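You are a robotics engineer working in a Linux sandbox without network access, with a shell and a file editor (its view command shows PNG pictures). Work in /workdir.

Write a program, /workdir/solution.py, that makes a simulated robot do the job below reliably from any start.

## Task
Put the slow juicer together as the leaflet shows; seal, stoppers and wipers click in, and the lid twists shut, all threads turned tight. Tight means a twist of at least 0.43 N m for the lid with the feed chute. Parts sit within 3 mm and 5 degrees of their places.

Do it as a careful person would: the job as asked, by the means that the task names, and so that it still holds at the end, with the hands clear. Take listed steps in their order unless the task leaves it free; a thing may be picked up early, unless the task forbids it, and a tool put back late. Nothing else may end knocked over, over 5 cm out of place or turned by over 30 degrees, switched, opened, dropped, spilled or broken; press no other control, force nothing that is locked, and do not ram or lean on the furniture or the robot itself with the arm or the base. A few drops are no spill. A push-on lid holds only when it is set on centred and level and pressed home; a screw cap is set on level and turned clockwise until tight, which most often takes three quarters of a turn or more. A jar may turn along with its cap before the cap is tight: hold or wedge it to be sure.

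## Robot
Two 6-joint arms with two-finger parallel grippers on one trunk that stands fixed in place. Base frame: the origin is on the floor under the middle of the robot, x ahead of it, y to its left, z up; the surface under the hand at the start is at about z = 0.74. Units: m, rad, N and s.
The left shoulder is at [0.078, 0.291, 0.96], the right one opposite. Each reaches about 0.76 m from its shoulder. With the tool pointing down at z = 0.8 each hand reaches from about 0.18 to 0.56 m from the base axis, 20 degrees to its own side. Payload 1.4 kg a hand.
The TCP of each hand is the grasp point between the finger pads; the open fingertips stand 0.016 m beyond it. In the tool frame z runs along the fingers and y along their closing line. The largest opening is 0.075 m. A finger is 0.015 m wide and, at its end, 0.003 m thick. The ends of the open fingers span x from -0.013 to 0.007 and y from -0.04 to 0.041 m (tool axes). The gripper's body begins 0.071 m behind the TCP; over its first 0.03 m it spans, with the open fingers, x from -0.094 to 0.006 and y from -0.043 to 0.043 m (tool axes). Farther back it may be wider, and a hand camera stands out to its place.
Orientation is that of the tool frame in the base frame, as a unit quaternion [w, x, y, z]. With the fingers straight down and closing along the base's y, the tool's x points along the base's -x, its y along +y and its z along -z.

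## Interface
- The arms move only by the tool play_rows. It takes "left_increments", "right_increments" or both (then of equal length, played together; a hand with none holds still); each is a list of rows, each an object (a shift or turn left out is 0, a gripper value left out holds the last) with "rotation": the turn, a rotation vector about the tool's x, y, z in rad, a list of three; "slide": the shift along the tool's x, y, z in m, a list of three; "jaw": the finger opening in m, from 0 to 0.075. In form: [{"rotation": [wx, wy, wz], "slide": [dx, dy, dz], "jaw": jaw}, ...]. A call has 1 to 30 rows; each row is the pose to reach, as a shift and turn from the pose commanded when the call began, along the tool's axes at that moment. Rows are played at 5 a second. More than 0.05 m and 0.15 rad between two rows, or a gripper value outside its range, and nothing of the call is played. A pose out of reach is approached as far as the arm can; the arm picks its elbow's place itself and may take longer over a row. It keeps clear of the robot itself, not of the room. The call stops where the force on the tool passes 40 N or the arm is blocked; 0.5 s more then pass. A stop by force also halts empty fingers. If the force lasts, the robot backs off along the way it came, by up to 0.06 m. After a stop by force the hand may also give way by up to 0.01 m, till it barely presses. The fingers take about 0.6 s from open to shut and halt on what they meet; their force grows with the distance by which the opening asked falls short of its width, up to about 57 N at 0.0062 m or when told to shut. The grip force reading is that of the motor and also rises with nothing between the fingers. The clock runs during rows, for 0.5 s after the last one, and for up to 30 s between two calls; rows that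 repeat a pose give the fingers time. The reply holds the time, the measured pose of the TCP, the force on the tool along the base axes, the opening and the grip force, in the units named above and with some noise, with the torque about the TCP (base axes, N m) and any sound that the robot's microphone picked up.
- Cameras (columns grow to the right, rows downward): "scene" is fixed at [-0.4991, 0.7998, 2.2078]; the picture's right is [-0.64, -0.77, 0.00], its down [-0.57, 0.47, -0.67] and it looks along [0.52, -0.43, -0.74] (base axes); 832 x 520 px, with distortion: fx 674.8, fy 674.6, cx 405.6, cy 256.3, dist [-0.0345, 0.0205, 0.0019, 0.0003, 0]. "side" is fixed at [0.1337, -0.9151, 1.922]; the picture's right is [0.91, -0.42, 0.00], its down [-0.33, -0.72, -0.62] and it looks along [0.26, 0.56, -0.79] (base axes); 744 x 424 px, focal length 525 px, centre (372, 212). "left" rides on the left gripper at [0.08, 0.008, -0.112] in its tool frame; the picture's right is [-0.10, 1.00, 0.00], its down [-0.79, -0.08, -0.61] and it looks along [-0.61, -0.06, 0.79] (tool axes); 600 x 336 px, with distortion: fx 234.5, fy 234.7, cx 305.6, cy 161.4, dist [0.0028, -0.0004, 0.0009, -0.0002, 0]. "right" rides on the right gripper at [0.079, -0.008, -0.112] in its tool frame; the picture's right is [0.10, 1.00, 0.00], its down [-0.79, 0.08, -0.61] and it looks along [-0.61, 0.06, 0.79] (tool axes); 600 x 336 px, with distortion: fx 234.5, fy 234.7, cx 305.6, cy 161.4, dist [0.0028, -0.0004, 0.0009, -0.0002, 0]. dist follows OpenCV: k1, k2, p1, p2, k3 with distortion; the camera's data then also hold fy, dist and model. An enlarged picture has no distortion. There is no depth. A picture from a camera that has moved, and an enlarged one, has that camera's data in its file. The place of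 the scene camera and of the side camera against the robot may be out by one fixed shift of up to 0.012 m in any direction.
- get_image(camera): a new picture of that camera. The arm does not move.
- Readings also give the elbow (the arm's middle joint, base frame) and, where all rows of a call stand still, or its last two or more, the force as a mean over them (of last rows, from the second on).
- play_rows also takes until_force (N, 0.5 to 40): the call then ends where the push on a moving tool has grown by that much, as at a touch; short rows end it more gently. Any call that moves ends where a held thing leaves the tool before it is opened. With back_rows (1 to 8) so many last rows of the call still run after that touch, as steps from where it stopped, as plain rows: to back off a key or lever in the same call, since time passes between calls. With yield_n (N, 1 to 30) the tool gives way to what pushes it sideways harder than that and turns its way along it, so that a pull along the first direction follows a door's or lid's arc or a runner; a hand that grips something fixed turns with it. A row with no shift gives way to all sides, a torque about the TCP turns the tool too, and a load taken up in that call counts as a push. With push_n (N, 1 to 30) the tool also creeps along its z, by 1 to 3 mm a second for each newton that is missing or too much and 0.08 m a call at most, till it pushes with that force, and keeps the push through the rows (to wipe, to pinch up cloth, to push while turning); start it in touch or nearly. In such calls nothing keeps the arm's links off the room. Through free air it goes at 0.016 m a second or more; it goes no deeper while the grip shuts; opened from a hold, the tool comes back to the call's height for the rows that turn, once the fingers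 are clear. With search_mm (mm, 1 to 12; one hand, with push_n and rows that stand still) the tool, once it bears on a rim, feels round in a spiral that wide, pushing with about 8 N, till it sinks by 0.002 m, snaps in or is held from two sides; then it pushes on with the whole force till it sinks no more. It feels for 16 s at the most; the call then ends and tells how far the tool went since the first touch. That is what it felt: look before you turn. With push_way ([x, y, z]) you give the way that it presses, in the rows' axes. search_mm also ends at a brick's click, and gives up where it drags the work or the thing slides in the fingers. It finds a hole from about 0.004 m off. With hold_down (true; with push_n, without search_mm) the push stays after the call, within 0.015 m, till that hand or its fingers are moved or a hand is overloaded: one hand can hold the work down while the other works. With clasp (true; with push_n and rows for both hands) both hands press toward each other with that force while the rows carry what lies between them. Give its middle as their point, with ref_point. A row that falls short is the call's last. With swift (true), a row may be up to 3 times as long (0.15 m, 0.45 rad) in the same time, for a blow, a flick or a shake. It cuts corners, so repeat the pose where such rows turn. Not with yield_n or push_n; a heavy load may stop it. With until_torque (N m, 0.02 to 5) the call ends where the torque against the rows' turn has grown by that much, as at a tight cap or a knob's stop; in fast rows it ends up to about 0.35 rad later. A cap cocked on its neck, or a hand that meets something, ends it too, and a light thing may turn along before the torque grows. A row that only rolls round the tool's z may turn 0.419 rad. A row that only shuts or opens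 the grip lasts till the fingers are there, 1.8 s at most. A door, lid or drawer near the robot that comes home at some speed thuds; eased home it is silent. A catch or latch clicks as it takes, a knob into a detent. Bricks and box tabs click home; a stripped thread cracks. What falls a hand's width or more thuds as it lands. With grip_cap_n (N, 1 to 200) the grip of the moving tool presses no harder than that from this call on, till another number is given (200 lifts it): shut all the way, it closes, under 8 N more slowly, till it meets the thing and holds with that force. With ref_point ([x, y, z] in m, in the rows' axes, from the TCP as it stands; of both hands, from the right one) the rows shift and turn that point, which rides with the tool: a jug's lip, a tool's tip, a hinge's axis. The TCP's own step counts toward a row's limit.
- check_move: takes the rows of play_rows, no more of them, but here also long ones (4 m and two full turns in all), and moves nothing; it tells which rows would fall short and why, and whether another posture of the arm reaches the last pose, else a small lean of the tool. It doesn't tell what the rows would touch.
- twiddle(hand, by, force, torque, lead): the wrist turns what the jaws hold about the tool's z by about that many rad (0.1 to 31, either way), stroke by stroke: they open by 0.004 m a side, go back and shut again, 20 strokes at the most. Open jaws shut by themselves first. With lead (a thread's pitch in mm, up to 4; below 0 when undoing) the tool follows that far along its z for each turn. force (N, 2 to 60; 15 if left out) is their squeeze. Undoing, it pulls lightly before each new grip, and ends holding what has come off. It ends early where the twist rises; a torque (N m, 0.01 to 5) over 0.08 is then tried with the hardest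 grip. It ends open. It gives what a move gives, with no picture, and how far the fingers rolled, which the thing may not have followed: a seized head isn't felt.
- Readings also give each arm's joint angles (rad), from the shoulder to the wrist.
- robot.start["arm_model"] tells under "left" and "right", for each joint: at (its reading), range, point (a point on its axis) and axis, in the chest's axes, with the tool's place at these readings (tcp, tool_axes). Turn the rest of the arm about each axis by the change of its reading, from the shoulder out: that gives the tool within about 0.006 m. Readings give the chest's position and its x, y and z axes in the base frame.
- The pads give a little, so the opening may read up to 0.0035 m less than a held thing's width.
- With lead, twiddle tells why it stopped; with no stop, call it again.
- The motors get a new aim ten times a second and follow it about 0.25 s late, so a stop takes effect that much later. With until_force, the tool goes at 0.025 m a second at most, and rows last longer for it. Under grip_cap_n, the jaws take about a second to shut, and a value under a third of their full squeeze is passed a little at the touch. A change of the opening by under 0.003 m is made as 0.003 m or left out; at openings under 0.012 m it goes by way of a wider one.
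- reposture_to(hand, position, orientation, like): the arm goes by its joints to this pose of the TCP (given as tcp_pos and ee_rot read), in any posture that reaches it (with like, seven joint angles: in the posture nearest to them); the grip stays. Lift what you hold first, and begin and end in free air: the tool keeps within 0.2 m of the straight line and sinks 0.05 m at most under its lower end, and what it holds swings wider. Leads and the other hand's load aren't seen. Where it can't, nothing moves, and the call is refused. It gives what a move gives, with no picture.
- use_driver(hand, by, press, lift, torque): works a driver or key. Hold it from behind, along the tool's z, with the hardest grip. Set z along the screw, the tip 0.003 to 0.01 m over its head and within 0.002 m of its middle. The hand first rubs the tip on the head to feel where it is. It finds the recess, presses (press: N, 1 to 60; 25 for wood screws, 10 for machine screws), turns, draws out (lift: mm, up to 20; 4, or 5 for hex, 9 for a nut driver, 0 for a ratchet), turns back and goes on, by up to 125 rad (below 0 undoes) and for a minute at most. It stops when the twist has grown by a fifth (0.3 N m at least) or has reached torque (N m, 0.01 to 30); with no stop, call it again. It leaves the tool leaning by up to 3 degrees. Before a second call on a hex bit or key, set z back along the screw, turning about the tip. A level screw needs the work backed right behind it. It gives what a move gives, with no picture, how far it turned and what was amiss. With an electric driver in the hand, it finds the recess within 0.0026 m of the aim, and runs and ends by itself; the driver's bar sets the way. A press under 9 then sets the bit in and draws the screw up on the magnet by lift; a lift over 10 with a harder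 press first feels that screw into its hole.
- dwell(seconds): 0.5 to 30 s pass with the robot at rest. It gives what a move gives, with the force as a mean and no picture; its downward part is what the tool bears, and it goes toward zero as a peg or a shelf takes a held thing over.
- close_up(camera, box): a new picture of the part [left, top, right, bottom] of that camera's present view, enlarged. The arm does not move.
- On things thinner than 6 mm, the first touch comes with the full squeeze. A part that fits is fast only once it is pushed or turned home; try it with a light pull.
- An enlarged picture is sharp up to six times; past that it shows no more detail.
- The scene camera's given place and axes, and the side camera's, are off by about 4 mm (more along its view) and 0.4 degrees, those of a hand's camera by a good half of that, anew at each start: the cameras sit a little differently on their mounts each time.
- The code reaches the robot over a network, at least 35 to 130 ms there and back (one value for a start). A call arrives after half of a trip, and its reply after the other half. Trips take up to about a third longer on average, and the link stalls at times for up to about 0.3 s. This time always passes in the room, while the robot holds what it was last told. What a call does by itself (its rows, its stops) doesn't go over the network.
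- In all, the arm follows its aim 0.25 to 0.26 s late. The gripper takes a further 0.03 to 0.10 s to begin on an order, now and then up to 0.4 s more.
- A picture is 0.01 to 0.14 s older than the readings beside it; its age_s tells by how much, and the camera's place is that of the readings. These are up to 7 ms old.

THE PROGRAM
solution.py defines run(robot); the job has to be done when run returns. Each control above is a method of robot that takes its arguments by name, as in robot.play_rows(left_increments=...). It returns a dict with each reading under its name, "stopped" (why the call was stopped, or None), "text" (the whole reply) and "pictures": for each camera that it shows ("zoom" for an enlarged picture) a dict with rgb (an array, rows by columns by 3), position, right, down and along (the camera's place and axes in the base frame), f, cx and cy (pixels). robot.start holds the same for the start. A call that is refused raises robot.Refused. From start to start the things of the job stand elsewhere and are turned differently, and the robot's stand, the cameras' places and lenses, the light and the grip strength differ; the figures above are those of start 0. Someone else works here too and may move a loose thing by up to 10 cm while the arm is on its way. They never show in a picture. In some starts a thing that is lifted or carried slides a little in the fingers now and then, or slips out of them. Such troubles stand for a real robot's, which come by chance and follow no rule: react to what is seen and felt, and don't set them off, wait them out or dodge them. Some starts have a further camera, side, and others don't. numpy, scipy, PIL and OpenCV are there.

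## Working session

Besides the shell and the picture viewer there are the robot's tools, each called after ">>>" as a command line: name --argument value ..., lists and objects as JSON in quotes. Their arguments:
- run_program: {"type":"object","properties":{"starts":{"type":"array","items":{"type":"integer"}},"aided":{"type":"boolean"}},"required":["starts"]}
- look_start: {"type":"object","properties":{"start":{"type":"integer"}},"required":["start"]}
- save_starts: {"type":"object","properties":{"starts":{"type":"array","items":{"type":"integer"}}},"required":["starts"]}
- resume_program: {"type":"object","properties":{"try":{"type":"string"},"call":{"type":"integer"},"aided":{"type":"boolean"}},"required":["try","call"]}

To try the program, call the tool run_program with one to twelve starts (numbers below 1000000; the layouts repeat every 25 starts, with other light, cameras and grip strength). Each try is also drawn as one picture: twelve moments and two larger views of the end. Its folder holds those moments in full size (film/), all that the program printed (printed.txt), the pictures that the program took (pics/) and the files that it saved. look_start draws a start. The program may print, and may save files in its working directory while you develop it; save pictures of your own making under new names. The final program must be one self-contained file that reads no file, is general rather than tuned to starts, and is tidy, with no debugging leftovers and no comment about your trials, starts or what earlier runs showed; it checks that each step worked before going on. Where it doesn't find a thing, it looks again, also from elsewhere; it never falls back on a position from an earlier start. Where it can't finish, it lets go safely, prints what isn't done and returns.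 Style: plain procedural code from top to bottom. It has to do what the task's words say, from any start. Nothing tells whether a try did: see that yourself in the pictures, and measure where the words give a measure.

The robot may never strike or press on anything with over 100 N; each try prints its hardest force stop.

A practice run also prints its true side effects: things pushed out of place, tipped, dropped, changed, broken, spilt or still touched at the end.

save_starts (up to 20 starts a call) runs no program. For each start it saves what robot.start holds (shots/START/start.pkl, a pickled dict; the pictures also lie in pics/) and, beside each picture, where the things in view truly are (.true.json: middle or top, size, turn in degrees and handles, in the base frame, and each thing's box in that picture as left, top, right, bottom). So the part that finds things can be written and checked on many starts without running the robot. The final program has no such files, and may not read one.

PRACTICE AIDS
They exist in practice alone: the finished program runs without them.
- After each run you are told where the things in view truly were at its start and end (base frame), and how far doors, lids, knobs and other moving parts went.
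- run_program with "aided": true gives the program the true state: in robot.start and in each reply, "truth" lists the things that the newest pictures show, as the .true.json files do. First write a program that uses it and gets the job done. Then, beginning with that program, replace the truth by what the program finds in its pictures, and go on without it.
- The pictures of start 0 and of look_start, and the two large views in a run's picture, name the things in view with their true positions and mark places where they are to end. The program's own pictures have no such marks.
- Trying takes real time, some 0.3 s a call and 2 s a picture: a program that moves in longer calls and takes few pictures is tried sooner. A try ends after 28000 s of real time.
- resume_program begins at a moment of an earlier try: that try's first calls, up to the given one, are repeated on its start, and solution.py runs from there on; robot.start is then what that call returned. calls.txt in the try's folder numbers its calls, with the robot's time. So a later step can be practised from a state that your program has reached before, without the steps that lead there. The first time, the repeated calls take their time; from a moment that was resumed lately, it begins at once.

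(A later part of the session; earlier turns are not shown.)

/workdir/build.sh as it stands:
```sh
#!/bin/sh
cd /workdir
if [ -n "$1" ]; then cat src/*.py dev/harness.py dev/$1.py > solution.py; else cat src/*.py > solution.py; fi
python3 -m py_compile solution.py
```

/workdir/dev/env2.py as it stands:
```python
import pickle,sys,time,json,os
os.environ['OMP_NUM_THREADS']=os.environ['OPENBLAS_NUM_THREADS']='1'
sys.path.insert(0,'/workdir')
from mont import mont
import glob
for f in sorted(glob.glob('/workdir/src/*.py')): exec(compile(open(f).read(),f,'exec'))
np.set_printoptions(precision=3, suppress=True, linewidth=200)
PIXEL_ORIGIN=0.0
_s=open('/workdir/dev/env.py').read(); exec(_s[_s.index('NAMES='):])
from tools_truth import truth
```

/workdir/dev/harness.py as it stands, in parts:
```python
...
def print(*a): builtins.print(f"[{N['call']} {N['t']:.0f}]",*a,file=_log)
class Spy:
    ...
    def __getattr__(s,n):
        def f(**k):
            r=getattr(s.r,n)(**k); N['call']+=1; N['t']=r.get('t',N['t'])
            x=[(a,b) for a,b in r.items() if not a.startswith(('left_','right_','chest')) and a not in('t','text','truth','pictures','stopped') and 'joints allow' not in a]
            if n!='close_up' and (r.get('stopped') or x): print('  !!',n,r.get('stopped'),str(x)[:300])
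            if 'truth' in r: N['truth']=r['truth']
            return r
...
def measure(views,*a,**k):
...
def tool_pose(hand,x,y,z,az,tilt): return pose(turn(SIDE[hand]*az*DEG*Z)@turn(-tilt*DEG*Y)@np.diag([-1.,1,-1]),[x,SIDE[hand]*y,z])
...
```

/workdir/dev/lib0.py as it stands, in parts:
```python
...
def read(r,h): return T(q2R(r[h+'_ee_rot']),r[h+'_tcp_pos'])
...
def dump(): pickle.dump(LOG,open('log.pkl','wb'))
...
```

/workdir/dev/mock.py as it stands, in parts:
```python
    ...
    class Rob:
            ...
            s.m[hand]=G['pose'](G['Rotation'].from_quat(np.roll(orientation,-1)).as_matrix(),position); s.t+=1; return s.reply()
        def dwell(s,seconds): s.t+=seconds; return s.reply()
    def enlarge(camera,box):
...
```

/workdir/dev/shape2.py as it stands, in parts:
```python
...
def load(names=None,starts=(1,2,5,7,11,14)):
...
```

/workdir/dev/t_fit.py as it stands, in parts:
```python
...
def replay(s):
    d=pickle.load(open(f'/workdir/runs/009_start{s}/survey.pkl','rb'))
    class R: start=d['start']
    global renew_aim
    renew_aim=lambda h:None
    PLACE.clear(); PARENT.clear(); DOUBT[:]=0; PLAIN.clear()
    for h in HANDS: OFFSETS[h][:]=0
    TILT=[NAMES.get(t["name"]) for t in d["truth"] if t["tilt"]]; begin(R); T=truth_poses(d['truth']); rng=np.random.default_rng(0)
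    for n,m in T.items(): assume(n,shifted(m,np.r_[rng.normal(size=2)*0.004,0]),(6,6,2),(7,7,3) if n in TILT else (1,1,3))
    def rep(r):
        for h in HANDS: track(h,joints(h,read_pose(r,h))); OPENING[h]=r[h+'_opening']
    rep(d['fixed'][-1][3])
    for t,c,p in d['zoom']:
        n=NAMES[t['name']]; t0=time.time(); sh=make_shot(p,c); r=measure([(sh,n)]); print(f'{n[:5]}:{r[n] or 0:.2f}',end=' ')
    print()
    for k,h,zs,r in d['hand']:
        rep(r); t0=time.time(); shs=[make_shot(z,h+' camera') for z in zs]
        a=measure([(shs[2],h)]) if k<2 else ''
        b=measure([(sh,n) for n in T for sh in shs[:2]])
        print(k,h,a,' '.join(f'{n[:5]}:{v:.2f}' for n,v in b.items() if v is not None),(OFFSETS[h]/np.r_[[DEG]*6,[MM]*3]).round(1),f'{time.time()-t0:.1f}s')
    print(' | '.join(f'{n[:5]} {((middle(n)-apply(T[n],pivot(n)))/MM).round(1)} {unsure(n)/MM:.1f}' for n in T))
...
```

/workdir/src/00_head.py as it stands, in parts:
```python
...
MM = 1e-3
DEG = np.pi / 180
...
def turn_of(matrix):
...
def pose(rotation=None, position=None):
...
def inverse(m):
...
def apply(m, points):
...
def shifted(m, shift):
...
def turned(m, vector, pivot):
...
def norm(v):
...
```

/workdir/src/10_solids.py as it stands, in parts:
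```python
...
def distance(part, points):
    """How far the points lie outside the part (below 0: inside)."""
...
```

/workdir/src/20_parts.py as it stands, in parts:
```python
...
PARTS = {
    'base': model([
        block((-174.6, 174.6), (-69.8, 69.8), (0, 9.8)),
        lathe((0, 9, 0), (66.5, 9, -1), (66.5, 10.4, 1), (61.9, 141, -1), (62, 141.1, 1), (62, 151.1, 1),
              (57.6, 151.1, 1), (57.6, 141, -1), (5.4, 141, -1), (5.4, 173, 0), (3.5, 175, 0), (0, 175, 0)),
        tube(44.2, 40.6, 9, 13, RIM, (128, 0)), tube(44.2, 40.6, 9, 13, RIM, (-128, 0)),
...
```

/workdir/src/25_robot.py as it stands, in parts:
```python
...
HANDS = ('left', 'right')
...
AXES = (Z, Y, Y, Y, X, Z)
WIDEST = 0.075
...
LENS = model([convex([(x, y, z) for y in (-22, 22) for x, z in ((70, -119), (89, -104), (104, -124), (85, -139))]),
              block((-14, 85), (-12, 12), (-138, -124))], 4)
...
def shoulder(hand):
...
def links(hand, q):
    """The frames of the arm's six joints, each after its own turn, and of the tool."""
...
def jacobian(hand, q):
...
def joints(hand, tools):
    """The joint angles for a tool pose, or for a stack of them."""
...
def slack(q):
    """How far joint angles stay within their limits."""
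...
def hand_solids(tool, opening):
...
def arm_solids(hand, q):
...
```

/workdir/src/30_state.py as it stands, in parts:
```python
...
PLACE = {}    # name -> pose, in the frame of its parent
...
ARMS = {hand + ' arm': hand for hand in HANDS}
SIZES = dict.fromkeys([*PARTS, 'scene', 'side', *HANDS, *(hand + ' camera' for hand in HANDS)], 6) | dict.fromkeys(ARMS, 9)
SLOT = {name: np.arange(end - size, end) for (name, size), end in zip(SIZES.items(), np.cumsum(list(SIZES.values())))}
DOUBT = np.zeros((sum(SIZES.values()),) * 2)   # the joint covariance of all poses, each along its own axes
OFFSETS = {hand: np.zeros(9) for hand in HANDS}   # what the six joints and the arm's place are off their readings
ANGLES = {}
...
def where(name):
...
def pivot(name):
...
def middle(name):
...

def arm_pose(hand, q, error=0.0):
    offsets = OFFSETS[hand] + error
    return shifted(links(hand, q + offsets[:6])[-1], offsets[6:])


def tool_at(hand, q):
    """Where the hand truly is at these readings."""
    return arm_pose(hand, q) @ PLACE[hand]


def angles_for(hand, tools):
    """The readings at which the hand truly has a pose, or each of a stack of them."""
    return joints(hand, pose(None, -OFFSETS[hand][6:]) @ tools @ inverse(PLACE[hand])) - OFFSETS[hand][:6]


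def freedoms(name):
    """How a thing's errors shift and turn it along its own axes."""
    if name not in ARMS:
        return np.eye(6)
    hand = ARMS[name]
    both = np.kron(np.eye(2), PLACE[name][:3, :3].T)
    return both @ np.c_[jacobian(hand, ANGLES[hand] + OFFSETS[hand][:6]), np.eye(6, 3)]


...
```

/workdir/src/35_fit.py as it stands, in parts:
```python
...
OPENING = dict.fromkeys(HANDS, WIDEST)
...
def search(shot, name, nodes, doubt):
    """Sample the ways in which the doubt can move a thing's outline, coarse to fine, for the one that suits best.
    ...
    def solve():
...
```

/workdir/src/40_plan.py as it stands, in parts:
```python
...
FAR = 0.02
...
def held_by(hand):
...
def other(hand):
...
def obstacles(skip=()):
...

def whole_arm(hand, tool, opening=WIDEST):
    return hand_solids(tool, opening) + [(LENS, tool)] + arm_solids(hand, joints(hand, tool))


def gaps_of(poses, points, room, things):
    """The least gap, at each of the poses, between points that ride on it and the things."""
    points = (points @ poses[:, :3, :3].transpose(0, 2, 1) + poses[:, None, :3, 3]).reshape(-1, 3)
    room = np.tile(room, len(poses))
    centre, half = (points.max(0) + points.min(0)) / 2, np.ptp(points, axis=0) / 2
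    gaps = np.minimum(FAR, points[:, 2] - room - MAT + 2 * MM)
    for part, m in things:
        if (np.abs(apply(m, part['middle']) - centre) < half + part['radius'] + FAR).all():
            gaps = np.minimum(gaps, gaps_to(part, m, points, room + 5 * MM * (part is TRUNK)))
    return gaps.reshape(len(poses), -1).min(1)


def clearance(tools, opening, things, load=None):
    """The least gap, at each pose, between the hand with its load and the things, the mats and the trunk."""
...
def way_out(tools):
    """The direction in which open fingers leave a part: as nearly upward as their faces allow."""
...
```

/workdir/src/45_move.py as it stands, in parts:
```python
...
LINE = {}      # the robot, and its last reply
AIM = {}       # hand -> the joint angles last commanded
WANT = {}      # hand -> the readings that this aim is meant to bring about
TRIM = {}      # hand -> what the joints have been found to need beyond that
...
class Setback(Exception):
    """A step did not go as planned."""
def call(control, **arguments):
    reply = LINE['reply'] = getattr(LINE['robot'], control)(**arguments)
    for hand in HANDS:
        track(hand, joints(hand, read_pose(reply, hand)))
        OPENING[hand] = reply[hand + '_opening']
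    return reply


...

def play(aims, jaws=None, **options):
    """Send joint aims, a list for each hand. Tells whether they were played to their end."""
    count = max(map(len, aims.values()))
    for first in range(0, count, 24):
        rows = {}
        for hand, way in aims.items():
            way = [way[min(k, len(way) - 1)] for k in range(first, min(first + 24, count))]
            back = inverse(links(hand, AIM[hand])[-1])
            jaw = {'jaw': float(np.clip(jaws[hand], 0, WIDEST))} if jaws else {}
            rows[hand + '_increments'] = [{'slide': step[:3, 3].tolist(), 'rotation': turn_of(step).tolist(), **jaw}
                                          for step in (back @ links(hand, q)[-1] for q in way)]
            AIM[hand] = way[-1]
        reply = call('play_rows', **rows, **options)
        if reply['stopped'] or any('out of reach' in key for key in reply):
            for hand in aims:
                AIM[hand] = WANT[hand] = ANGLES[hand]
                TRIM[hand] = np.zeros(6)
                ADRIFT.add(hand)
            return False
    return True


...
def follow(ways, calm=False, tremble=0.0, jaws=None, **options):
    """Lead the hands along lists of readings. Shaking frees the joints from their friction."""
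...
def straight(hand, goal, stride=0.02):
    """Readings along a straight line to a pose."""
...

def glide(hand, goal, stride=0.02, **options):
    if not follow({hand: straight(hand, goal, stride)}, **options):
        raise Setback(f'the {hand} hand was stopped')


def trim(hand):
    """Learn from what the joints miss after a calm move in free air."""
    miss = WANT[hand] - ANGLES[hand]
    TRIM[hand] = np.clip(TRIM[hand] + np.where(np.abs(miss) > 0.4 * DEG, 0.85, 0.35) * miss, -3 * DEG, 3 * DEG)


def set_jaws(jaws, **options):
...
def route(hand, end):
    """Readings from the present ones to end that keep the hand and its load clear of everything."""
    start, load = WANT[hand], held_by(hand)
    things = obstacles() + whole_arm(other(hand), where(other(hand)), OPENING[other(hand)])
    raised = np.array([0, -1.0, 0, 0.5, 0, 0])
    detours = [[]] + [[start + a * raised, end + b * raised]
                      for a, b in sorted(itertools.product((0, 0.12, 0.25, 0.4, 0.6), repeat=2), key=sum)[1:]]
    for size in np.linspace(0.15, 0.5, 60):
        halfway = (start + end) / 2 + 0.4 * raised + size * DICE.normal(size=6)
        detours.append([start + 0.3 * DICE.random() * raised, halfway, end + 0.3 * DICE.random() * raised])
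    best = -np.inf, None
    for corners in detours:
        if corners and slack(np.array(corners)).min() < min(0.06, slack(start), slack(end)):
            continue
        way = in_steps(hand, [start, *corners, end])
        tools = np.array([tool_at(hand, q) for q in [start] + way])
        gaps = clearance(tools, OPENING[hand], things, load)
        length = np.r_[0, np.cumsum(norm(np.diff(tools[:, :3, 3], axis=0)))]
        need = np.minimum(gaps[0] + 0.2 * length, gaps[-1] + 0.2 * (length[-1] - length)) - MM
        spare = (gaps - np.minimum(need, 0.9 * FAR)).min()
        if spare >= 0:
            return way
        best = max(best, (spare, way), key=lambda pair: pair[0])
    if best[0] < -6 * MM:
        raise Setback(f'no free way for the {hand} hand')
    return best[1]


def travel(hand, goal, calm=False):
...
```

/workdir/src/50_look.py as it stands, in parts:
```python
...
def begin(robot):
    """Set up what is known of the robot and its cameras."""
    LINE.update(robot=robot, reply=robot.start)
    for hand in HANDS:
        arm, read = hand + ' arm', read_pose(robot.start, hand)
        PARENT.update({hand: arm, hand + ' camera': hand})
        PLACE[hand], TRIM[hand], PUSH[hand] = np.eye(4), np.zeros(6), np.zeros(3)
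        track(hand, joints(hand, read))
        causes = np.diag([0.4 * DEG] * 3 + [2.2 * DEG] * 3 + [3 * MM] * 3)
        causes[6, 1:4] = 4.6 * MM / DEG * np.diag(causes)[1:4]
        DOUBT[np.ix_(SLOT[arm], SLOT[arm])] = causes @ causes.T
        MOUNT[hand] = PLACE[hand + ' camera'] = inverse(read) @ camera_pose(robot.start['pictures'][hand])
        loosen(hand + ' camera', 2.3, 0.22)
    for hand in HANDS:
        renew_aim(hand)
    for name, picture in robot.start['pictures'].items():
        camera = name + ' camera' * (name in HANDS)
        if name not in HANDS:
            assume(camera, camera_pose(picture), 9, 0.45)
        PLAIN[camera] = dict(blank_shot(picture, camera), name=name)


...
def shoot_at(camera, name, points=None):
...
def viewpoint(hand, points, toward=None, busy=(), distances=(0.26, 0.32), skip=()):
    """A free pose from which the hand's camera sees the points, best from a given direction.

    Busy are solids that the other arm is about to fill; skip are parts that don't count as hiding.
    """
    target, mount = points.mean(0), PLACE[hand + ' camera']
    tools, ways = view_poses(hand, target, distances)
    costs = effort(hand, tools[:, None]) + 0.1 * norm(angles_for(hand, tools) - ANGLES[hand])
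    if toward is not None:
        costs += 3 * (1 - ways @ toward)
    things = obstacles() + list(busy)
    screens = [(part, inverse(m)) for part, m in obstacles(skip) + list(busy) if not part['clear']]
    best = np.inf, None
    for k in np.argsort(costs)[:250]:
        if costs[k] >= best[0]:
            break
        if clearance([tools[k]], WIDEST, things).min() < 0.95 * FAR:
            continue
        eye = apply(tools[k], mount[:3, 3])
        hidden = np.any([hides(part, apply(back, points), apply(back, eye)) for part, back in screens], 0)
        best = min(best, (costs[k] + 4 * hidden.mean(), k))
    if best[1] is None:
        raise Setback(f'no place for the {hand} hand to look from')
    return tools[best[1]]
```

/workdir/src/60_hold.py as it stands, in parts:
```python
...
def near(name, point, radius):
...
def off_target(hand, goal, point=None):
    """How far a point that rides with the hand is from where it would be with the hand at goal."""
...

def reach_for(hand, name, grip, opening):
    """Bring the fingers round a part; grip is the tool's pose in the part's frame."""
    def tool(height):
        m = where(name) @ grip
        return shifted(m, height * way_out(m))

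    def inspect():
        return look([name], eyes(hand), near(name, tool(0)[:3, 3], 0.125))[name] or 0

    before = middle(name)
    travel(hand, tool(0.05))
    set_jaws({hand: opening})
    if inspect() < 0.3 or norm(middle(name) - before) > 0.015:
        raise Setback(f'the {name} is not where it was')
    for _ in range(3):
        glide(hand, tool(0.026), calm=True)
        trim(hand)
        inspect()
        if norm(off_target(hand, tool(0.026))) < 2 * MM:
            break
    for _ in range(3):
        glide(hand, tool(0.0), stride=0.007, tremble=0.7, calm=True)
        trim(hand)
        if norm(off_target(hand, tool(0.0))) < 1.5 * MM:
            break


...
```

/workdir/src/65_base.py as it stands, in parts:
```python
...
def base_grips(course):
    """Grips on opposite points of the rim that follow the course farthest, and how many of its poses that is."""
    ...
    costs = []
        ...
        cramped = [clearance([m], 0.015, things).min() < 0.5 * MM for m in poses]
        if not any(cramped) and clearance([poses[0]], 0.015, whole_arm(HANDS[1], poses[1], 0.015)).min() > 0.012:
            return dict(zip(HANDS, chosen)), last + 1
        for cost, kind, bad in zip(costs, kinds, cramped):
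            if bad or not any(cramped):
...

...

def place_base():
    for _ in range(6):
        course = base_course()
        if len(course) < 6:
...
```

```bash
cd /workdir && grep -h '!!\|no free\|stopped' runs/017_start*/log.txt | cut -c1-220; cat > dev/armfit2.py <<'E'
exec(open('/workdir/dev/env2.py').read())
def grav(h,q):
    F=links(h,q); tau=np.zeros(6)
    for i,(m,c) in {1:(1.5,[0,0,0.13]),2:(1.0,[-0.05,0,0.12]),3:(0.45,[0,0,0.05]),5:(1.0,[0,0,0.07])}.items():
        p=apply(F[i],np.array(c))
        for j in range(i+1): tau[j]+=np.cross(p-F[j][:3,3],-Z*m*9.81)@F[j][:3,:3]@AXES[j]
    return tau
def cols(x,kind):
    h,q=x['h'],x['q']; J=jacobian(h,q); M=links(h,q)[-1]; R=M[:3,:3]; K=np.kron(np.eye(2),R)
    c=[(J,[0.5*DEG]*3+[2.5*DEG]*3),(np.eye(6,3),[0.015]*3)]
    if 'g' in kind: c.append((J*grav(h,q),[1,0.005,0.005,0.02,0.02,0.02]))
    if 's' in kind: c.append((J*(q-np.array([0,0.2,1.5,1.2,0,0])),[0.02]*6))
    if 't' in kind: c.append((K,[0.004]*3+[1*DEG]*3))
    if 'b' in kind:
        d=M[:3,3]-shoulder(h); c.append((np.array([np.r_[np.cross(a,d),a] for a in np.eye(3)]).T,[0.5*DEG]*3))
    if 'l' in kind:
        F=links(h,q); c.append((np.array([np.r_[F[i][:3,k],0,0,0] for i in(1,2,3) for k in(0,1,2)]).T,[0.003]*9))
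    if 'k' in kind: c.append((J*np.tanh(grav(h,q)/[1,0.5,0.5,0.1,0.1,0.1]),[0.5*DEG]*6))
    return np.hstack([a for a,b in c]),np.concatenate([b for a,b in c])
for s in sys.argv[1:]:
  D=pickle.load(open(f'/workdir/runs/{s}/arm.pkl','rb'))
  for h in HANDS:
    R=[x for x in D if x['h']==h and np.mean([v for v in x['sup'].values() if v])>0.4 and x['sd']<0.002]
    for x in R:
        M=links(h,x['q'])[-1]; T=D[-1]['place']['base']@inverse(x['place']['base'])@x['true']; x['e']=np.r_[T[:3,3]-M[:3,3],turn_of(T@inverse(M))]
    W=np.r_[[1/0.001]*3,[1/(0.3*DEG)]*3]
    for kind in('','g','s','t','b','l','k','gb','gt','gtb','gsltbk'):
        A=np.array([cols(x,kind)[0] for x in R])*W[:,None]; sd=cols(R[0],kind)[1]; E=np.array([x['e'] for x in R])*W; res=[]
        sol=lambda A,E: np.linalg.solve(np.einsum('nij,nik->jk',A,A)+np.diag(1/sd**2),np.einsum('nij,ni->j',A,E))
        for i in range(len(R)): res.append(E[i]-A[i]@sol(np.delete(A,i,0),np.delete(E,i,0)))
        res=np.array(res)*[1,1,1,.3,.3,.3]; p=sol(A,E)
        if kind in('','g','s','t','b','l','k','gb','gsltbk'): print(s,h,len(R),f'{kind:7s}','rms',np.sqrt((res**2).mean(0)).round(2),'max',np.abs(res).max(0).round(1), (p[9:]/DEG).round(2) if kind in('g','b','k') else '')
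E
python3 dev/armfit2.py 017_start11 017_start2
```

```text
[350 445]   !! play_rows None [('left hand out of reach, approached as far as the arm can', 'row 22 (row 22: joint 4 at its end (1 is at the shoulder); short by 0.01 m and 0.017 rad)')]
    raise Setback(f'the {hand} hand was stopped on its way')
<run_path>.Setback: the left hand was stopped on its way
[348 434]   !! play_rows None [('left hand out of reach, approached as far as the arm can', 'row 16 (row 16: joint 4 at its end (1 is at the shoulder); short by 0.018 m and 0.052 rad)')]
    raise Setback(f'the {hand} hand was stopped on its way')
<run_path>.Setback: the left hand was stopped on its way
017_start11 left 26         rms [0.86 0.87 1.14 0.24 0.24 0.17] max [2.  1.7 2.1 0.5 0.6 0.4] 
017_start11 left 26 g       rms [0.69 0.62 0.74 0.17 0.19 0.17] max [2.1 1.4 1.5 0.4 0.5 0.4] [0.   0.04 0.12 0.34 0.48 0.  ]
017_start11 left 26 s       rms [0.73 0.65 0.95 0.17 0.22 0.17] max [2.  1.6 2.  0.3 0.6 0.4] 
017_start11 left 26 t       rms [0.54 0.63 0.94 0.21 0.25 0.16] max [1.4 1.3 2.2 0.4 0.7 0.4] 
017_start11 left 26 b       rms [0.72 0.94 0.59 0.18 0.15 0.1 ] max [1.6 2.3 1.4 0.4 0.4 0.3] [ 0.31 -0.37  0.12]
017_start11 left 26 l       rms [0.52 0.83 0.7  0.23 0.23 0.16] max [1.5 1.9 1.4 0.5 0.6 0.5] 
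017_start11 left 26 k       rms [0.54 0.77 1.03 0.17 0.2  0.17] max [1.4 2.  2.  0.4 0.6 0.5] [ 0.    0.05 -0.02  0.29  0.11  0.  ]
017_start11 left 26 gb      rms [0.57 0.61 0.35 0.08 0.14 0.11] max [1.2 1.3 0.8 0.2 0.4 0.4] 
017_start11 left 26 gsltbk  rms [0.44 0.56 0.28 0.09 0.1  0.11] max [1.1 1.2 0.8 0.2 0.2 0.4] 
017_start11 right 23         rms [1.18 1.85 2.4  0.74 0.63 0.35] max [2.  6.  7.2 1.5 2.  1.2] 
017_start11 right 23 g       rms [1.3  1.94 2.42 0.76 0.59 0.34] max [3.  5.9 7.5 1.5 1.8 1.2] [ 0.   -0.01  0.    0.48 -0.34 -0.  ]
017_start11 right 23 s       rms [1.17 1.95 2.43 0.76 0.62 0.35] max [2.  6.  7.4 1.4 1.9 1.2] 
017_start11 right 23 t       rms [1.4  1.91 2.46 0.76 0.63 0.33] max [3.2 6.7 7.9 1.6 2.  1.2] 
017_start11 right 23 b       rms [1.2  2.01 1.77 0.24 0.38 0.34] max [2.8 5.9 6.1 0.7 1.3 1.3] [ 0.02 -1.5   0.02]
017_start11 right 23 l       rms [1.15 1.99 2.53 0.72 0.63 0.34] max [2.4 6.1 8.  1.5 1.9 1.2] 
017_start11 right 23 k       rms [1.17 1.85 2.4  0.75 0.64 0.36] max [2.1 6.  7.2 1.5 2.  1.2] [ 0.    0.06  0.04 -0.01  0.04 -0.  ]
017_start11 right 23 gb      rms [1.37 1.88 1.75 0.21 0.32 0.34] max [3.4 6.2 6.2 0.6 1.1 1.3] 
017_start11 right 23 gsltbk  rms [1.56 1.92 1.98 0.27 0.3  0.34] max [3.7 6.  6.8 0.8 1.2 1.1] 
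017_start2 left 26         rms [0.98 0.69 1.15 0.27 0.28 0.15] max [2.3 1.3 2.9 0.6 0.7 0.3] 
017_start2 left 26 g       rms [0.69 0.49 0.92 0.21 0.21 0.12] max [1.4 1.1 2.  0.4 0.6 0.3] [ 0.    0.04  0.11  0.37  0.49 -0.  ]
017_start2 left 26 s       rms [0.78 0.52 1.08 0.19 0.23 0.13] max [1.9 1.4 2.3 0.4 0.8 0.3] 
017_start2 left 26 t       rms [0.53 0.49 0.97 0.23 0.27 0.14] max [1.1 1.1 2.4 0.4 0.7 0.3] 
017_start2 left 26 b       rms [0.84 0.66 0.67 0.2  0.16 0.12] max [1.9 1.3 1.9 0.6 0.3 0.3] [ 0.21 -0.54  0.22]
017_start2 left 26 l       rms [0.59 0.7  0.9  0.25 0.24 0.13] max [1.4 1.6 2.1 0.5 0.6 0.3] 
017_start2 left 26 k       rms [0.72 0.61 1.13 0.2  0.28 0.14] max [1.5 1.4 2.8 0.5 0.8 0.3] [ 0.    0.24 -0.26  0.26  0.09 -0.  ]
017_start2 left 26 gb      rms [0.59 0.4  0.54 0.12 0.13 0.09] max [1.2 1.  1.6 0.2 0.3 0.2] 
017_start2 left 26 gsltbk  rms [0.5  0.33 0.46 0.09 0.08 0.1 ] max [0.9 0.7 1.1 0.3 0.3 0.2] 
017_start2 right 26         rms [0.97 1.11 1.11 0.45 0.34 0.15] max [2.9 2.1 2.8 0.8 1.  0.3] 
017_start2 right 26 g       rms [0.95 1.   1.09 0.46 0.33 0.14] max [2.3 2.1 2.5 0.9 0.8 0.3] [0.   0.03 0.02 0.43 0.05 0.  ]
017_start2 right 26 s       rms [0.99 1.03 1.12 0.45 0.34 0.16] max [2.7 2.1 2.7 0.8 1.  0.3] 
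017_start2 right 26 t       rms [0.56 0.82 0.93 0.44 0.3  0.1 ] max [1.2 2.4 2.1 0.9 0.8 0.2] 
017_start2 right 26 b       rms [0.94 1.08 0.72 0.18 0.18 0.13] max [2.7 2.  1.4 0.4 0.7 0.3] [-0.02 -0.97 -0.02]
017_start2 right 26 l       rms [0.68 1.03 1.07 0.42 0.33 0.1 ] max [1.8 2.3 2.6 0.8 1.  0.2] 
017_start2 right 26 k       rms [0.74 0.99 1.07 0.45 0.35 0.13] max [1.5 2.  2.8 1.  0.8 0.2] [ 0.    0.11 -0.02  0.33  0.05  0.  ]
017_start2 right 26 gb      rms [0.83 0.89 0.56 0.21 0.18 0.12] max [2.1 2.3 1.  0.4 0.5 0.2] 
017_start2 right 26 gsltbk  rms [0.54 0.76 0.47 0.15 0.1  0.09] max [1.6 2.4 1.1 0.6 0.4 0.2] 
```

```bash
cd /workdir && python3 - <<'E'
s=open('dev/armfit2.py').read()
s=s.replace("    if 's' in kind:","""    p=q[1]+q[2]+q[3]
    if 'h' in kind: c.append((J*[0,np.sin(q[1]),np.sin(q[1]+q[2]-0.24),np.sin(p),np.cos(p)*np.sin(q[4]),0],[0.02]*6))
    if 's' in kind:""").replace("for kind in('','g','s','t','b','l','k','gb','gt','gtb','gsltbk'):","for kind in('hb','htb'):").replace("if kind in('','g','s','t','b','l','k','gb','gsltbk'): print","print").replace("(p[9:]/DEG).round(2) if kind in('g','b','k') else ''","(p[10:14]/DEG).round(2),(p[-3:]/DEG).round(2),(p[15:18]/MM).round(1) if 't' in kind else ''")
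open('/tmp/af.py','w').write(s)
E
python3 /tmp/af.py 017_start11 017_start2
```

```text
017_start11 left 26 hb      rms [0.56 0.63 0.39 0.08 0.14 0.11] max [1.2 1.4 0.9 0.2 0.4 0.4] [ 0.24 -0.08  0.6   0.56] [ 0.19 -0.5   0.15] 
017_start11 left 26 htb     rms [0.47 0.53 0.38 0.1  0.12 0.11] max [1.2 1.3 0.8 0.2 0.3 0.3] [0.26 0.02 0.49 0.32] [ 0.22 -0.48  0.15] [ 0.5  0.6 -0.4]
017_start11 right 23 hb      rms [1.35 1.88 1.74 0.2  0.33 0.34] max [3.3 6.1 6.1 0.6 1.1 1.3] [ 0.08 -0.02  0.67  0.52] [ 0.07 -1.62 -0.  ] 
017_start11 right 23 htb     rms [1.51 2.04 1.81 0.22 0.35 0.34] max [3.7 6.7 6.5 0.7 1.2 1.3] [ 0.08 -0.04  0.7   0.62] [ 0.08 -1.63  0.01] [ 0.  -0.2  0.3]
017_start2 left 26 hb      rms [0.58 0.41 0.52 0.12 0.14 0.09] max [1.1 1.1 1.4 0.3 0.4 0.2] [ 0.3  -0.53  0.55  0.5 ] [ 0.08 -0.61  0.24] 
017_start2 left 26 htb     rms [0.49 0.42 0.52 0.09 0.08 0.09] max [0.9 0.9 1.5 0.3 0.3 0.2] [ 0.26 -0.52  0.56  0.52] [ 0.1  -0.5   0.25] [ 0.2 -0.4 -0. ]
017_start2 right 26 hb      rms [0.82 0.9  0.57 0.21 0.18 0.12] max [2.  2.3 1.1 0.4 0.5 0.2] [ 0.25 -0.21  0.66  0.39] [ 0.03 -1.04 -0.06] 
017_start2 right 26 htb     rms [0.55 0.8  0.5  0.17 0.13 0.09] max [0.9 2.2 1.  0.6 0.5 0.2] [ 0.21 -0.22  0.53  0.34] [ 0.06 -0.95 -0.03] [ 0.2 -1.  -1.1]
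```

```bash
cd /workdir && python3 - <<'E'
p='src/30_state.py'; s=open(p).read()
s=s.replace("dict.fromkeys(ARMS, 9)","dict.fromkeys(ARMS, 11)")
s=s.replace("OFFSETS = {hand: np.zeros(9) for hand in HANDS}   # what the six joints and the arm's place are off their readings","OFFSETS = {hand: np.zeros(11) for hand in HANDS}   # errors of the six joints, and of the arm's place and lean")
a=s.index('def arm_pose('); b=s.index('def tool_at(')
s=s[:a]+'''def sag(q):
    """How far the arm's weight bends each joint beyond its reading."""
    pitch, none = q[..., 1:4].sum(-1), 0 * q[..., 0]
    return DEG * np.stack([none, 0.2 * np.sin(q[..., 1]), none, 0.55 * np.sin(pitch),
                           0.47 * np.cos(pitch) * np.sin(q[..., 4]), none], -1)


def footing(hand, offsets):
    return shifted(turned(np.eye(4), [*offsets[9:], 0], shoulder(hand)), offsets[6:9])


def arm_pose(hand, q, error=0.0):
    offsets = OFFSETS[hand] + error
    return footing(hand, offsets) @ links(hand, q + offsets[:6] + sag(q))[-1]


'''+s[b:]
s=s.replace("""    return joints(hand, pose(None, -OFFSETS[hand][6:]) @ tools @ inverse(PLACE[hand])) - OFFSETS[hand][:6]
""","""    q = joints(hand, inverse(footing(hand, OFFSETS[hand])) @ tools @ inverse(PLACE[hand])) - OFFSETS[hand][:6]
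    return q - sag(q)
""")
s=s.replace("""    return both @ np.c_[jacobian(hand, ANGLES[hand] + OFFSETS[hand][:6]), np.eye(6, 3)]""",
"""    leans = np.c_[np.cross([X, Y], PLACE[name][:3, 3] - shoulder(hand)), [X, Y]].T
    return both @ np.c_[jacobian(hand, ANGLES[hand] + OFFSETS[hand][:6]), np.eye(6, 3), leans]""")
open(p,'w').write(s)
p='src/50_look.py'; s=open(p).read()
s=s.replace("[3 * MM] * 3)","[3.5 * MM] * 3 + [0.7 * DEG] * 2)")
open(p,'w').write(s)
E
sed -i 's/np.r_\[\[DEG\]\*6,\[MM\]\*3\]/np.r_[[DEG]*6,[MM]*3,DEG,DEG]/' dev/harness.py dev/t_fit.py
cat > dev/m3.py <<'E'
@guard
def run(robot):
    begin(robot); rng=np.random.default_rng(1); pr=[]
    travel('right',tool_pose('right',0.36,0.36,1.08,0,35))
    for j,(az,tl) in enumerate([(-30,35),(-70,45),(20,35)]):
        travel('left',tool_pose('left',0.38,0.04,1.06,az,tl),calm=True)
        for k in range(40):
            A=tool_pose('right',0.38+rng.uniform(-.12,.1),0.26,1.06+rng.uniform(-.08,.12),rng.uniform(-70,40),rng.uniform(10,60))
            way=[shifted(A,d*Y) for d in np.arange(0,0.29,0.01)]
            if slack(joints('right',np.array(way))).min()<0.05: continue
            back=inverse(links('right',AIM['right'])[-1])
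            r=robot.r.check_move(right_increments=[{'slide':(back@m)[:3,3].tolist(),'rotation':turn_of(back@m).tolist()} for m in way])
            pr.append((ANGLES['left'].copy(),way,r['text']))
    pickle.dump(pr,open('probe.pkl','wb'))
E
./build.sh m3; python3 dev/mock.py 11
```

```text
FAILED AttributeError: 'Rob' object has no attribute 'check_move'
11 sim 8 calls 4 cpu 0 limit 0
```

>>> run_program --starts '[11]'

```text
start 11: the program ran to its end; ended at 21 s after 58 calls; force stops 0; side effects: none; picture: runs/018_start11/film.png
truly, at the start (base frame, m): juicer motor base middle [0.554, -0.081, 0.827], turned 165.0 degrees; juice beaker middle [0.478, -0.329, 0.795], turned -157.0 degrees; foam sieve middle [0.401, -0.458, 0.762], turned -87.0 degrees; pulp cup middle [0.505, -0.438, 0.8], turned -87.0 degrees; cleaning brush middle [0.33, -0.374, 0.765], turned 3.0 degrees; juicing drum middle [0.667, 0.251, 0.786], turned -99.0 degrees; wiper frame middle [0.478, 0.351, 0.77], turned -87.0 degrees; steel strainer middle [0.471, 0.152, 0.777], turned 174.0 degrees; auger middle [0.531, -0.542, 0.773], turned -87.0 degrees; feed funnel middle [0.699, -0.499, 0.766], turned -86.0 degrees; food pusher middle [0.371, -0.546, 0.797], turned -121.0 degrees; shaft seal middle [0.371, 0.387, 0.76], turned 90.0 degrees; juice stopper middle [0.443, 0.24, 0.761], turned 176.0 degrees; pulp stopper middle [0.342, 0.244, 0.761], turned 138.0 degrees; silicone wiper middle [0.364, 0.2, 0.775], turned -87.0 degrees; silicone wiper middle [0.367, 0.145, 0.775], turned -87.0 degrees
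truly, at the end (base frame, m): juicer motor base middle [0.554, -0.081, 0.827], turned 165.0 degrees; juice beaker middle [0.478, -0.329, 0.795], turned -157.0 degrees; foam sieve middle [0.401, -0.458, 0.762], turned -87.0 degrees; pulp cup middle [0.505, -0.438, 0.8], turned -87.0 degrees; cleaning brush middle [0.33, -0.374, 0.765], turned 3.0 degrees; juicing drum middle [0.667, 0.251, 0.786], turned -99.0 degrees; wiper frame middle [0.478, 0.351, 0.77], turned -87.0 degrees; steel strainer middle [0.471, 0.152, 0.777], turned 174.0 degrees; auger middle [0.531, -0.542, 0.773], turned -87.0 degrees; feed funnel middle [0.699, -0.499, 0.766], turned -86.0 degrees; food pusher middle [0.371, -0.546, 0.797], turned -121.0 degrees; shaft seal middle [0.371, 0.387, 0.76], turned 90.0 degrees; juice stopper middle [0.443, 0.24, 0.761], turned 176.0 degrees; pulp stopper middle [0.342, 0.244, 0.761], turned 138.0 degrees; silicone wiper middle [0.364, 0.2, 0.775], turned -87.0 degrees; silicone wiper middle [0.367, 0.145, 0.775], turned -87.0 degrees
```

```bash
cd /workdir && cat > dev/t_probe.py <<'E'
exec(open('/workdir/dev/env2.py').read())
import re
P=pickle.load(open('runs/018_start11/probe.pkl','rb')); print(P[0][2][:400])
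def segs(h,m):
    q=joints(h,m); F=links(h,q)
    return {'hand':(apply(m,[-0.044,0,-0.1664]),apply(m,[-0.044,0,-0.07]))}
out=[]
for ql,way,txt in P:
    m=re.search(r'row (\d+): the arm would meet the other arm; short by ([\d.]+) m',txt)
    if not m: continue
    k=int(m.group(1))-1; R=shifted(way[k],-float(m.group(2))*Y); L=links('left',ql)[-1]
    def pieces(h,M): 
        w=whole_arm(h,M,WIDEST); return dict(zip(['palm','f+','f-','lens','upper','fore','wrist'],w))
    A,B=pieces('right',R),pieces('left',L); g={}
    for a,(pa,ma) in A.items():
        for b,(pb,mb) in B.items():
            pts=apply(np.linalg.inv(mb)@ma,pa['skin']); g[a[:2].rstrip('+-')+'/'+b[:2].rstrip('+-')]=min(g.get(a[:2].rstrip('+-')+'/'+b[:2].rstrip('+-'),1),distance(pb,pts).min())
    o=sorted(g.items(),key=lambda x:x[1])[:2]; out.append((o[0][1],' '.join(f'{a}:{b/MM:.0f}' for a,b in o)))
print(' | '.join(x[1] for x in sorted(out)))
E
python3 dev/t_probe.py
```

```text
right hand would fall short: row 27, 28, 29 (row 27: the arm would meet the other arm; short by 0.013 m and 0.0 rad; no clear posture reaches the last pose from here; it does with the tool turned by [0.419, -0.052, 0.314] rad about the base axes)
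f/pa:-22 pa/pa:-12 | f/pa:-12 pa/pa:-12 | pa/le:-12 le/le:1 | pa/pa:-11 pa/f:-7 | f/le:-10 pa/le:2 | f/wr:-9 f/le:-7 | f/f:-8 pa/pa:-7 | f/f:-8 pa/f:-3 | f/f:-8 f/pa:-6 | f/f:-8 f/pa:-6 | pa/f:-8 f/f:-5 | f/f:-7 pa/f:-7 | f/f:-7 pa/f:5 | f/f:-7 pa/f:5 | f/f:-7 pa/f:4 | f/pa:-7 f/f:-2 | f/f:-7 f/pa:-1 | pa/f:-7 pa/pa:-0 | f/f:-7 f/pa:9 | f/f:-5 pa/f:-1 | f/f:-4 f/pa:7 | f/f:-4 pa/f:4 | f/f:-4 pa/f:1 | f/f:-3 pa/f:-2 | f/f:-2 pa/f:1 | f/wr:-2 f/pa:-1 | f/pa:3 pa/wr:14 | f/le:5 f/pa:6 | f/f:6 f/pa:20 | wr/pa:13 pa/f:16 | f/f:15 wr/wr:21 | f/wr:19 f/f:22 | f/f:20 pa/f:21 | f/f:23 wr/wr:25 | f/f:25 pa/f:27 | fo/wr:28 pa/f:29 | wr/f:33 pa/f:45
```

```bash
cd /workdir && cat > dev/t_probe2.py <<'E'
exec(open('/workdir/dev/env2.py').read())
import re
from scipy.optimize import least_squares
P=pickle.load(open('runs/018_start11/probe.pkl','rb')); D=[]; free=[]
for ql,way,txt in P:
    m=re.search(r'row (\d+): the arm would meet the other arm; short by ([\d.]+) m',txt)
    if m: k=int(m.group(1))-1; D.append((ql,joints('right',shifted(way[k],-0.005*Y)),float(m.group(2))))
    elif 'short' not in txt: free.append((ql,joints('right',way[-1])))
print(len(D),len(free),[d[2] for d in D])
def balls(h,q,p):
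    F=links(h,q); T=F[-1]; o=[]
    def cap(a,b,r): o.extend([(*(a+(b-a)*t),r) for t in np.linspace(0,1,6)])
    cap(apply(T,[-0.044,0,-0.166]),apply(T,[-0.044,0,p[0]]),p[1])
    cap(F[3][:3,3],F[4][:3,3],p[2]); cap(apply(F[2],[-0.05,0,0.04]),F[3][:3,3],p[3])
    cap(apply(T,[-0.044,0,-0.13]),apply(T,[0.085,0,-0.12]),p[4])
    cap(apply(T,[-0.09,0,-0.07]),apply(T,[0.0,0,-0.07]),p[7])
    for s in(-1,1): cap(apply(T,[-0.03,s*p[6],-0.055]),apply(T,[0,s*p[6],0.005]),p[5])
    return np.array(o)
def gap(ql,qr,p):
    a,b=balls('left',ql,p),balls('right',qr,p); return (norm(a[:,None,:3]-b[:,:3])-a[:,None,3]-b[:,3]).min()
p0=np.array([-0.09,0.04,0.045,0.04,0.025,0.012,0.035,0.025])
r=least_squares(lambda p:np.r_[[gap(a,b,p) for a,b,_ in D],[min(0,gap(a,b,p)) for a,b in free],0.2*(p-p0)]/0.004,p0,loss='soft_l1')
print(r.x/MM,np.sort([gap(a,b,r.x) for a,b,_ in D])/MM)
E
python3 dev/t_probe2.py
```

```text
37 14 [0.013, 0.004, 0.009, 0.009, 0.004, 0.008, 0.012, 0.009, 0.005, 0.004, 0.01, 0.01, 0.013, 0.012, 0.007, 0.006, 0.007, 0.006, 0.007, 0.01, 0.008, 0.008, 0.012, 0.008, 0.007, 0.007, 0.004, 0.01, 0.008, 0.013, 0.004, 0.012, 0.008, 0.013, 0.008, 0.006, 0.009]
[-83.806  21.8    67.579  40.    -10.059   7.536  53.983 -10.113] [-17.01  -15.542 -14.95  -10.554 -10.552 -10.08   -8.911  -7.238  -6.731  -5.976  -5.903  -4.22   -3.979  -3.016  -2.554  -1.897  -1.684  -0.365  -0.165   0.347   1.137   1.984   2.392   4.332
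   5.502   5.869   7.974   8.332   9.796  12.951  14.091  14.934  17.573  19.782  25.973  27.648  38.068]
```

```bash
cd /workdir && python3 - <<'E'
p='src/40_plan.py'; s=open(p).read()
a=s.index('def whole_arm('); b=s.index('def gaps_of(')
s=s[:a]+'''def whole_arm(hand, q):
    tool = tool_at(hand, q)
    return hand_solids(tool, OPENING[hand]) + [(LENS, tool)] + arm_solids(hand, q)


def balls(hand, q):
    """Balls that wrap an arm from its elbow on, and its load: their middles and radii."""
    frames, load = links(hand, q), held_by(hand)
    on_tool = [(-0.044, 0, z, 0.05) for z in (-0.17, -0.125, -0.085)] + [(0.04, 0, -0.125, 0.025), (0.085, 0, -0.12, 0.032)]
    on_tool += [(x, side * OPENING[hand] / 2, z, r) for side in (1, -1) for x, z, r in ((0, 0, 0.018), (-0.02, -0.04, 0.035))]
    on_tool += [(*apply(PLACE[load], pivot(load)), PARTS[load]['radius'])] if load else []
    centres = np.vstack([apply(frames[-1], np.array(on_tool)[:, :3]), np.linspace(frames[2][:3, 3], frames[3][:3, 3], 5)])
    return centres, np.r_[np.array(on_tool)[:, 3], [0.058] * 5]


def apart(hand, way, others):
    """The gap between the two arms at each of one arm's readings, with the other at any of its own."""
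    centres, radii = map(np.concatenate, zip(*(balls(other(hand), q) for q in others)))
    own = [balls(hand, q) for q in way]
    return np.array([(norm(c[:, None] - centres) - r[:, None] - radii).min() for c, r in own])


'''+s[b:]
open(p,'w').write(s)
p='src/45_move.py'; s=open(p).read()
s=s.replace('''def play(aims''','''def rows_for(hand, aims, **more):
    back = inverse(links(hand, AIM[hand])[-1])
    return [{'slide': step[:3, 3].tolist(), 'rotation': turn_of(step).tolist(), **more}
            for step in (back @ links(hand, q)[-1] for q in aims)]


def allowed(ways):
    """Whether the robot would take its hands along these readings without meeting itself."""
    rows = {hand + '_increments': rows_for(hand, way) for hand, way in ways.items()}
    return 'would meet' not in LINE['robot'].check_move(**rows)['text']


def play(aims''')
s=s.replace('''            back = inverse(links(hand, AIM[hand])[-1])
            jaw = {'jaw': float(np.clip(jaws[hand], 0, WIDEST))} if jaws else {}
            rows[hand + '_increments'] = [{'slide': step[:3, 3].tolist(), 'rotation': turn_of(step).tolist(), **jaw}
                                          for step in (back @ links(hand, q)[-1] for q in way)]
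''','''            jaw = {'jaw': float(np.clip(jaws[hand], 0, WIDEST))} if jaws else {}
            rows[hand + '_increments'] = rows_for(hand, way, **jaw)
''')
s=s.replace('''def glide(hand, goal, stride=0.02, **options):
    if not follow({hand: straight(hand, goal, stride)}, **options):
        raise Setback(f'the {hand} hand was stopped')


def trim(hand):
    """Learn from what the joints miss after a calm move in free air."""
    miss = WANT[hand] - ANGLES[hand]
    TRIM[hand] = np.clip(TRIM[hand] + np.where(np.abs(miss) > 0.4 * DEG, 0.85, 0.35) * miss, -3 * DEG, 3 * DEG)
''','''def glide(goals, stride=0.02, **options):
    if not follow({hand: straight(hand, goal, stride) for hand, goal in goals.items()}, **options):
        raise Setback('a hand was stopped')


def settle(goals, stride=0.012):
    """Glide through free air, come to rest, and learn from what the joints still miss."""
    glide(goals, stride, tremble=0.7, calm=True)
    for hand in goals:
        miss = WANT[hand] - ANGLES[hand]
        TRIM[hand] = np.clip(TRIM[hand] + np.where(np.abs(miss) > 0.4 * DEG, 0.85, 0.35) * miss, -3 * DEG, 3 * DEG)
''')
s=s.replace('''    things = obstacles() + whole_arm(other(hand), where(other(hand)), OPENING[other(hand)])
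''','''    things = obstacles()
''')
a=s.index("        gaps = clearance(tools, OPENING[hand], things, load)"); b=s.index("        if spare >= 0:")
s=s[:a]+'''        length = np.r_[0, np.cumsum(norm(np.diff(tools[:, :3, 3], axis=0)))]
        spare = np.inf
        for gaps, wanted in ((clearance(tools, OPENING[hand], things, load), 0.9 * FAR),
                             (apart(hand, [start] + way, [WANT[other(hand)]]), 0.025)):
            need = np.minimum(gaps[0] + 0.2 * length, gaps[-1] + 0.2 * (length[-1] - length)) - MM
            spare = min(spare, (gaps - np.minimum(need, wanted)).min())
'''+s[b:]
open(p,'w').write(s)
p='src/50_look.py'; s=open(p).read()
s=s.replace("Busy are solids that the other arm is about to fill;","Busy are readings that the other arm is about to have;")
s=s.replace('''    things = obstacles() + list(busy)
    screens = [(part, inverse(m)) for part, m in obstacles(skip) + list(busy) if not part['clear']]
''','''    things, busy = obstacles(), list(busy) or [WANT[other(hand)]]
    screens = [(part, inverse(m)) for part, m in obstacles(skip) + whole_arm(other(hand), busy[0]) if not part['clear']]
''')
s=s.replace('''        if clearance([tools[k]], WIDEST, things).min() < 0.95 * FAR:
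''','''        if apart(hand, [angles_for(hand, tools[k])], busy) < 0.035 or clearance([tools[k]], WIDEST, things) < FAR:
''')
open(p,'w').write(s)
p='src/60_hold.py'; s=open(p).read()
a=s.index('def reach_for(')
s=s[:a]+'''def backed_off(tool, height):
    return shifted(tool, height * way_out(tool))


def reach_for(name, grips, opening):
    """Bring fingers round a part; grips give each hand's pose in the part's frame."""
    def goals(height):
        return {hand: backed_off(where(name) @ grip, height) for hand, grip in grips.items()}

    def inspect():
        return measure([(shoot_at(hand + ' camera', name, near(name, m[:3, 3], 0.125)), name)
                        for hand, m in goals(0).items()])[name] or 0

    def miss(height):
        return max(norm(off_target(hand, m)) for hand, m in goals(height).items())

    before = middle(name)
    for hand, m in goals(0.05).items():
        travel(hand, m)
    set_jaws(dict.fromkeys(grips, opening))
    if inspect() < 0.3 or norm(middle(name) - before) > 0.015:
        raise Setback(f'the {name} is not where it was')
    for _ in range(3):
        settle(goals(0.026))
        inspect()
        print('above',miss(0.026)/MM)
        if miss(0.026) < 2 * MM:
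            break
    for _ in range(3):
        settle(goals(0), 0.007)
        print('at',miss(0)/MM)
        if miss(0) < 1.5 * MM:
            break


def withdraw(hands, height=0.045):
    follow({hand: straight(hand, backed_off(tool_at(hand, WANT[hand]), height), 0.009) for hand in hands}, tremble=0.7)
'''
open(p,'w').write(s)
p='src/65_base.py'; s=open(p).read()
s=s.replace('''        if not any(cramped) and clearance([poses[0]], 0.015, whole_arm(HANDS[1], poses[1], 0.015)).min() > 0.012:
            return dict(zip(HANDS, chosen)), last + 1
''','''        ways = {hand: list(angles_for(hand, np.array([backed_off(m, 0.05), m, *(course[:last + 1] @ grip)[::-3][::-1]])))
                for hand, m, grip in zip(HANDS, poses, chosen)}
        if not any(cramped) and apart('left', ways['left'][1:2], ways['right'][1:2]) > -0.01 and allowed(ways):
            return dict(zip(HANDS, chosen)), last + 1
''')
s=s.replace('''        for hand in HANDS:
            reach_for(hand, 'base', grips[hand], 0.015)
''','''        reach_for('base', grips, 0.015)
''')
s=s.replace("def place_base():\n","def place_base():\n    set_jaws(dict.fromkeys(HANDS, 0.015))\n")
open(p,'w').write(s)
p='dev/mock.py'; s=open(p).read()
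s=s.replace("        def dwell(","        def check_move(s,**k): s.calls+=1; return {'text':''}\n        def dwell(")
open(p,'w').write(s)
p='dev/harness.py'; s=open(p).read()
s=s.replace("            if 'truth' in r:","            if n=='check_move' and 'would' in r['text']: print('  check:',r['text'][:130])\n            if 'truth' in r:").replace("if n!='close_up' and","if n not in('close_up','check_move') and")
open(p,'w').write(s)
E
./build.sh m1 && python3 dev/mock.py $(seq 0 19) | tr '\n' ';' | sed 's/ limit 0//g; s/calls [0-9]* //g'; for s in $(seq 0 19); do echo -n "$s:" $(grep stroke /tmp/mock/000_start$s/log.txt | cut -d' ' -f4,5) "| "; done
```

```text
0 sim 51 cpu 3;1 sim 53 cpu 4;2 sim 59 cpu 4;3 sim 55 cpu 3;4 sim 51 cpu 3;5 sim 55 cpu 4;6 sim 54 cpu 4;7 sim 57 cpu 4;8 sim 50 cpu 3;9 sim 85 cpu 5;10 sim 55 cpu 3;11 sim 82 cpu 5;12 sim 50 cpu 3;13 sim 53 cpu 3;14 sim 55 cpu 4;15 sim 50 cpu 3;16 sim 53 cpu 3;17 sim 53 cpu 3;18 sim 84 cpu 5;19 sim 55 cpu 3;0: 17 17 | 1: 20 20 | 2: 26 26 | 3: 21 21 | 4: 16 16 | 5: 22 22 | 6: 20 23 | 7: 23 23 | 8: 16 16 | 9: 17 25 9 9 | 10: 21 21 | 11: 17 22 7 7 | 12: 16 16 | 13: 17 17 | 14: 23 25 | 15: 16 16 | 16: 18 22 | 17: 19 21 | 18: 8 29 24 24 | 19: 23 23 | 
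```

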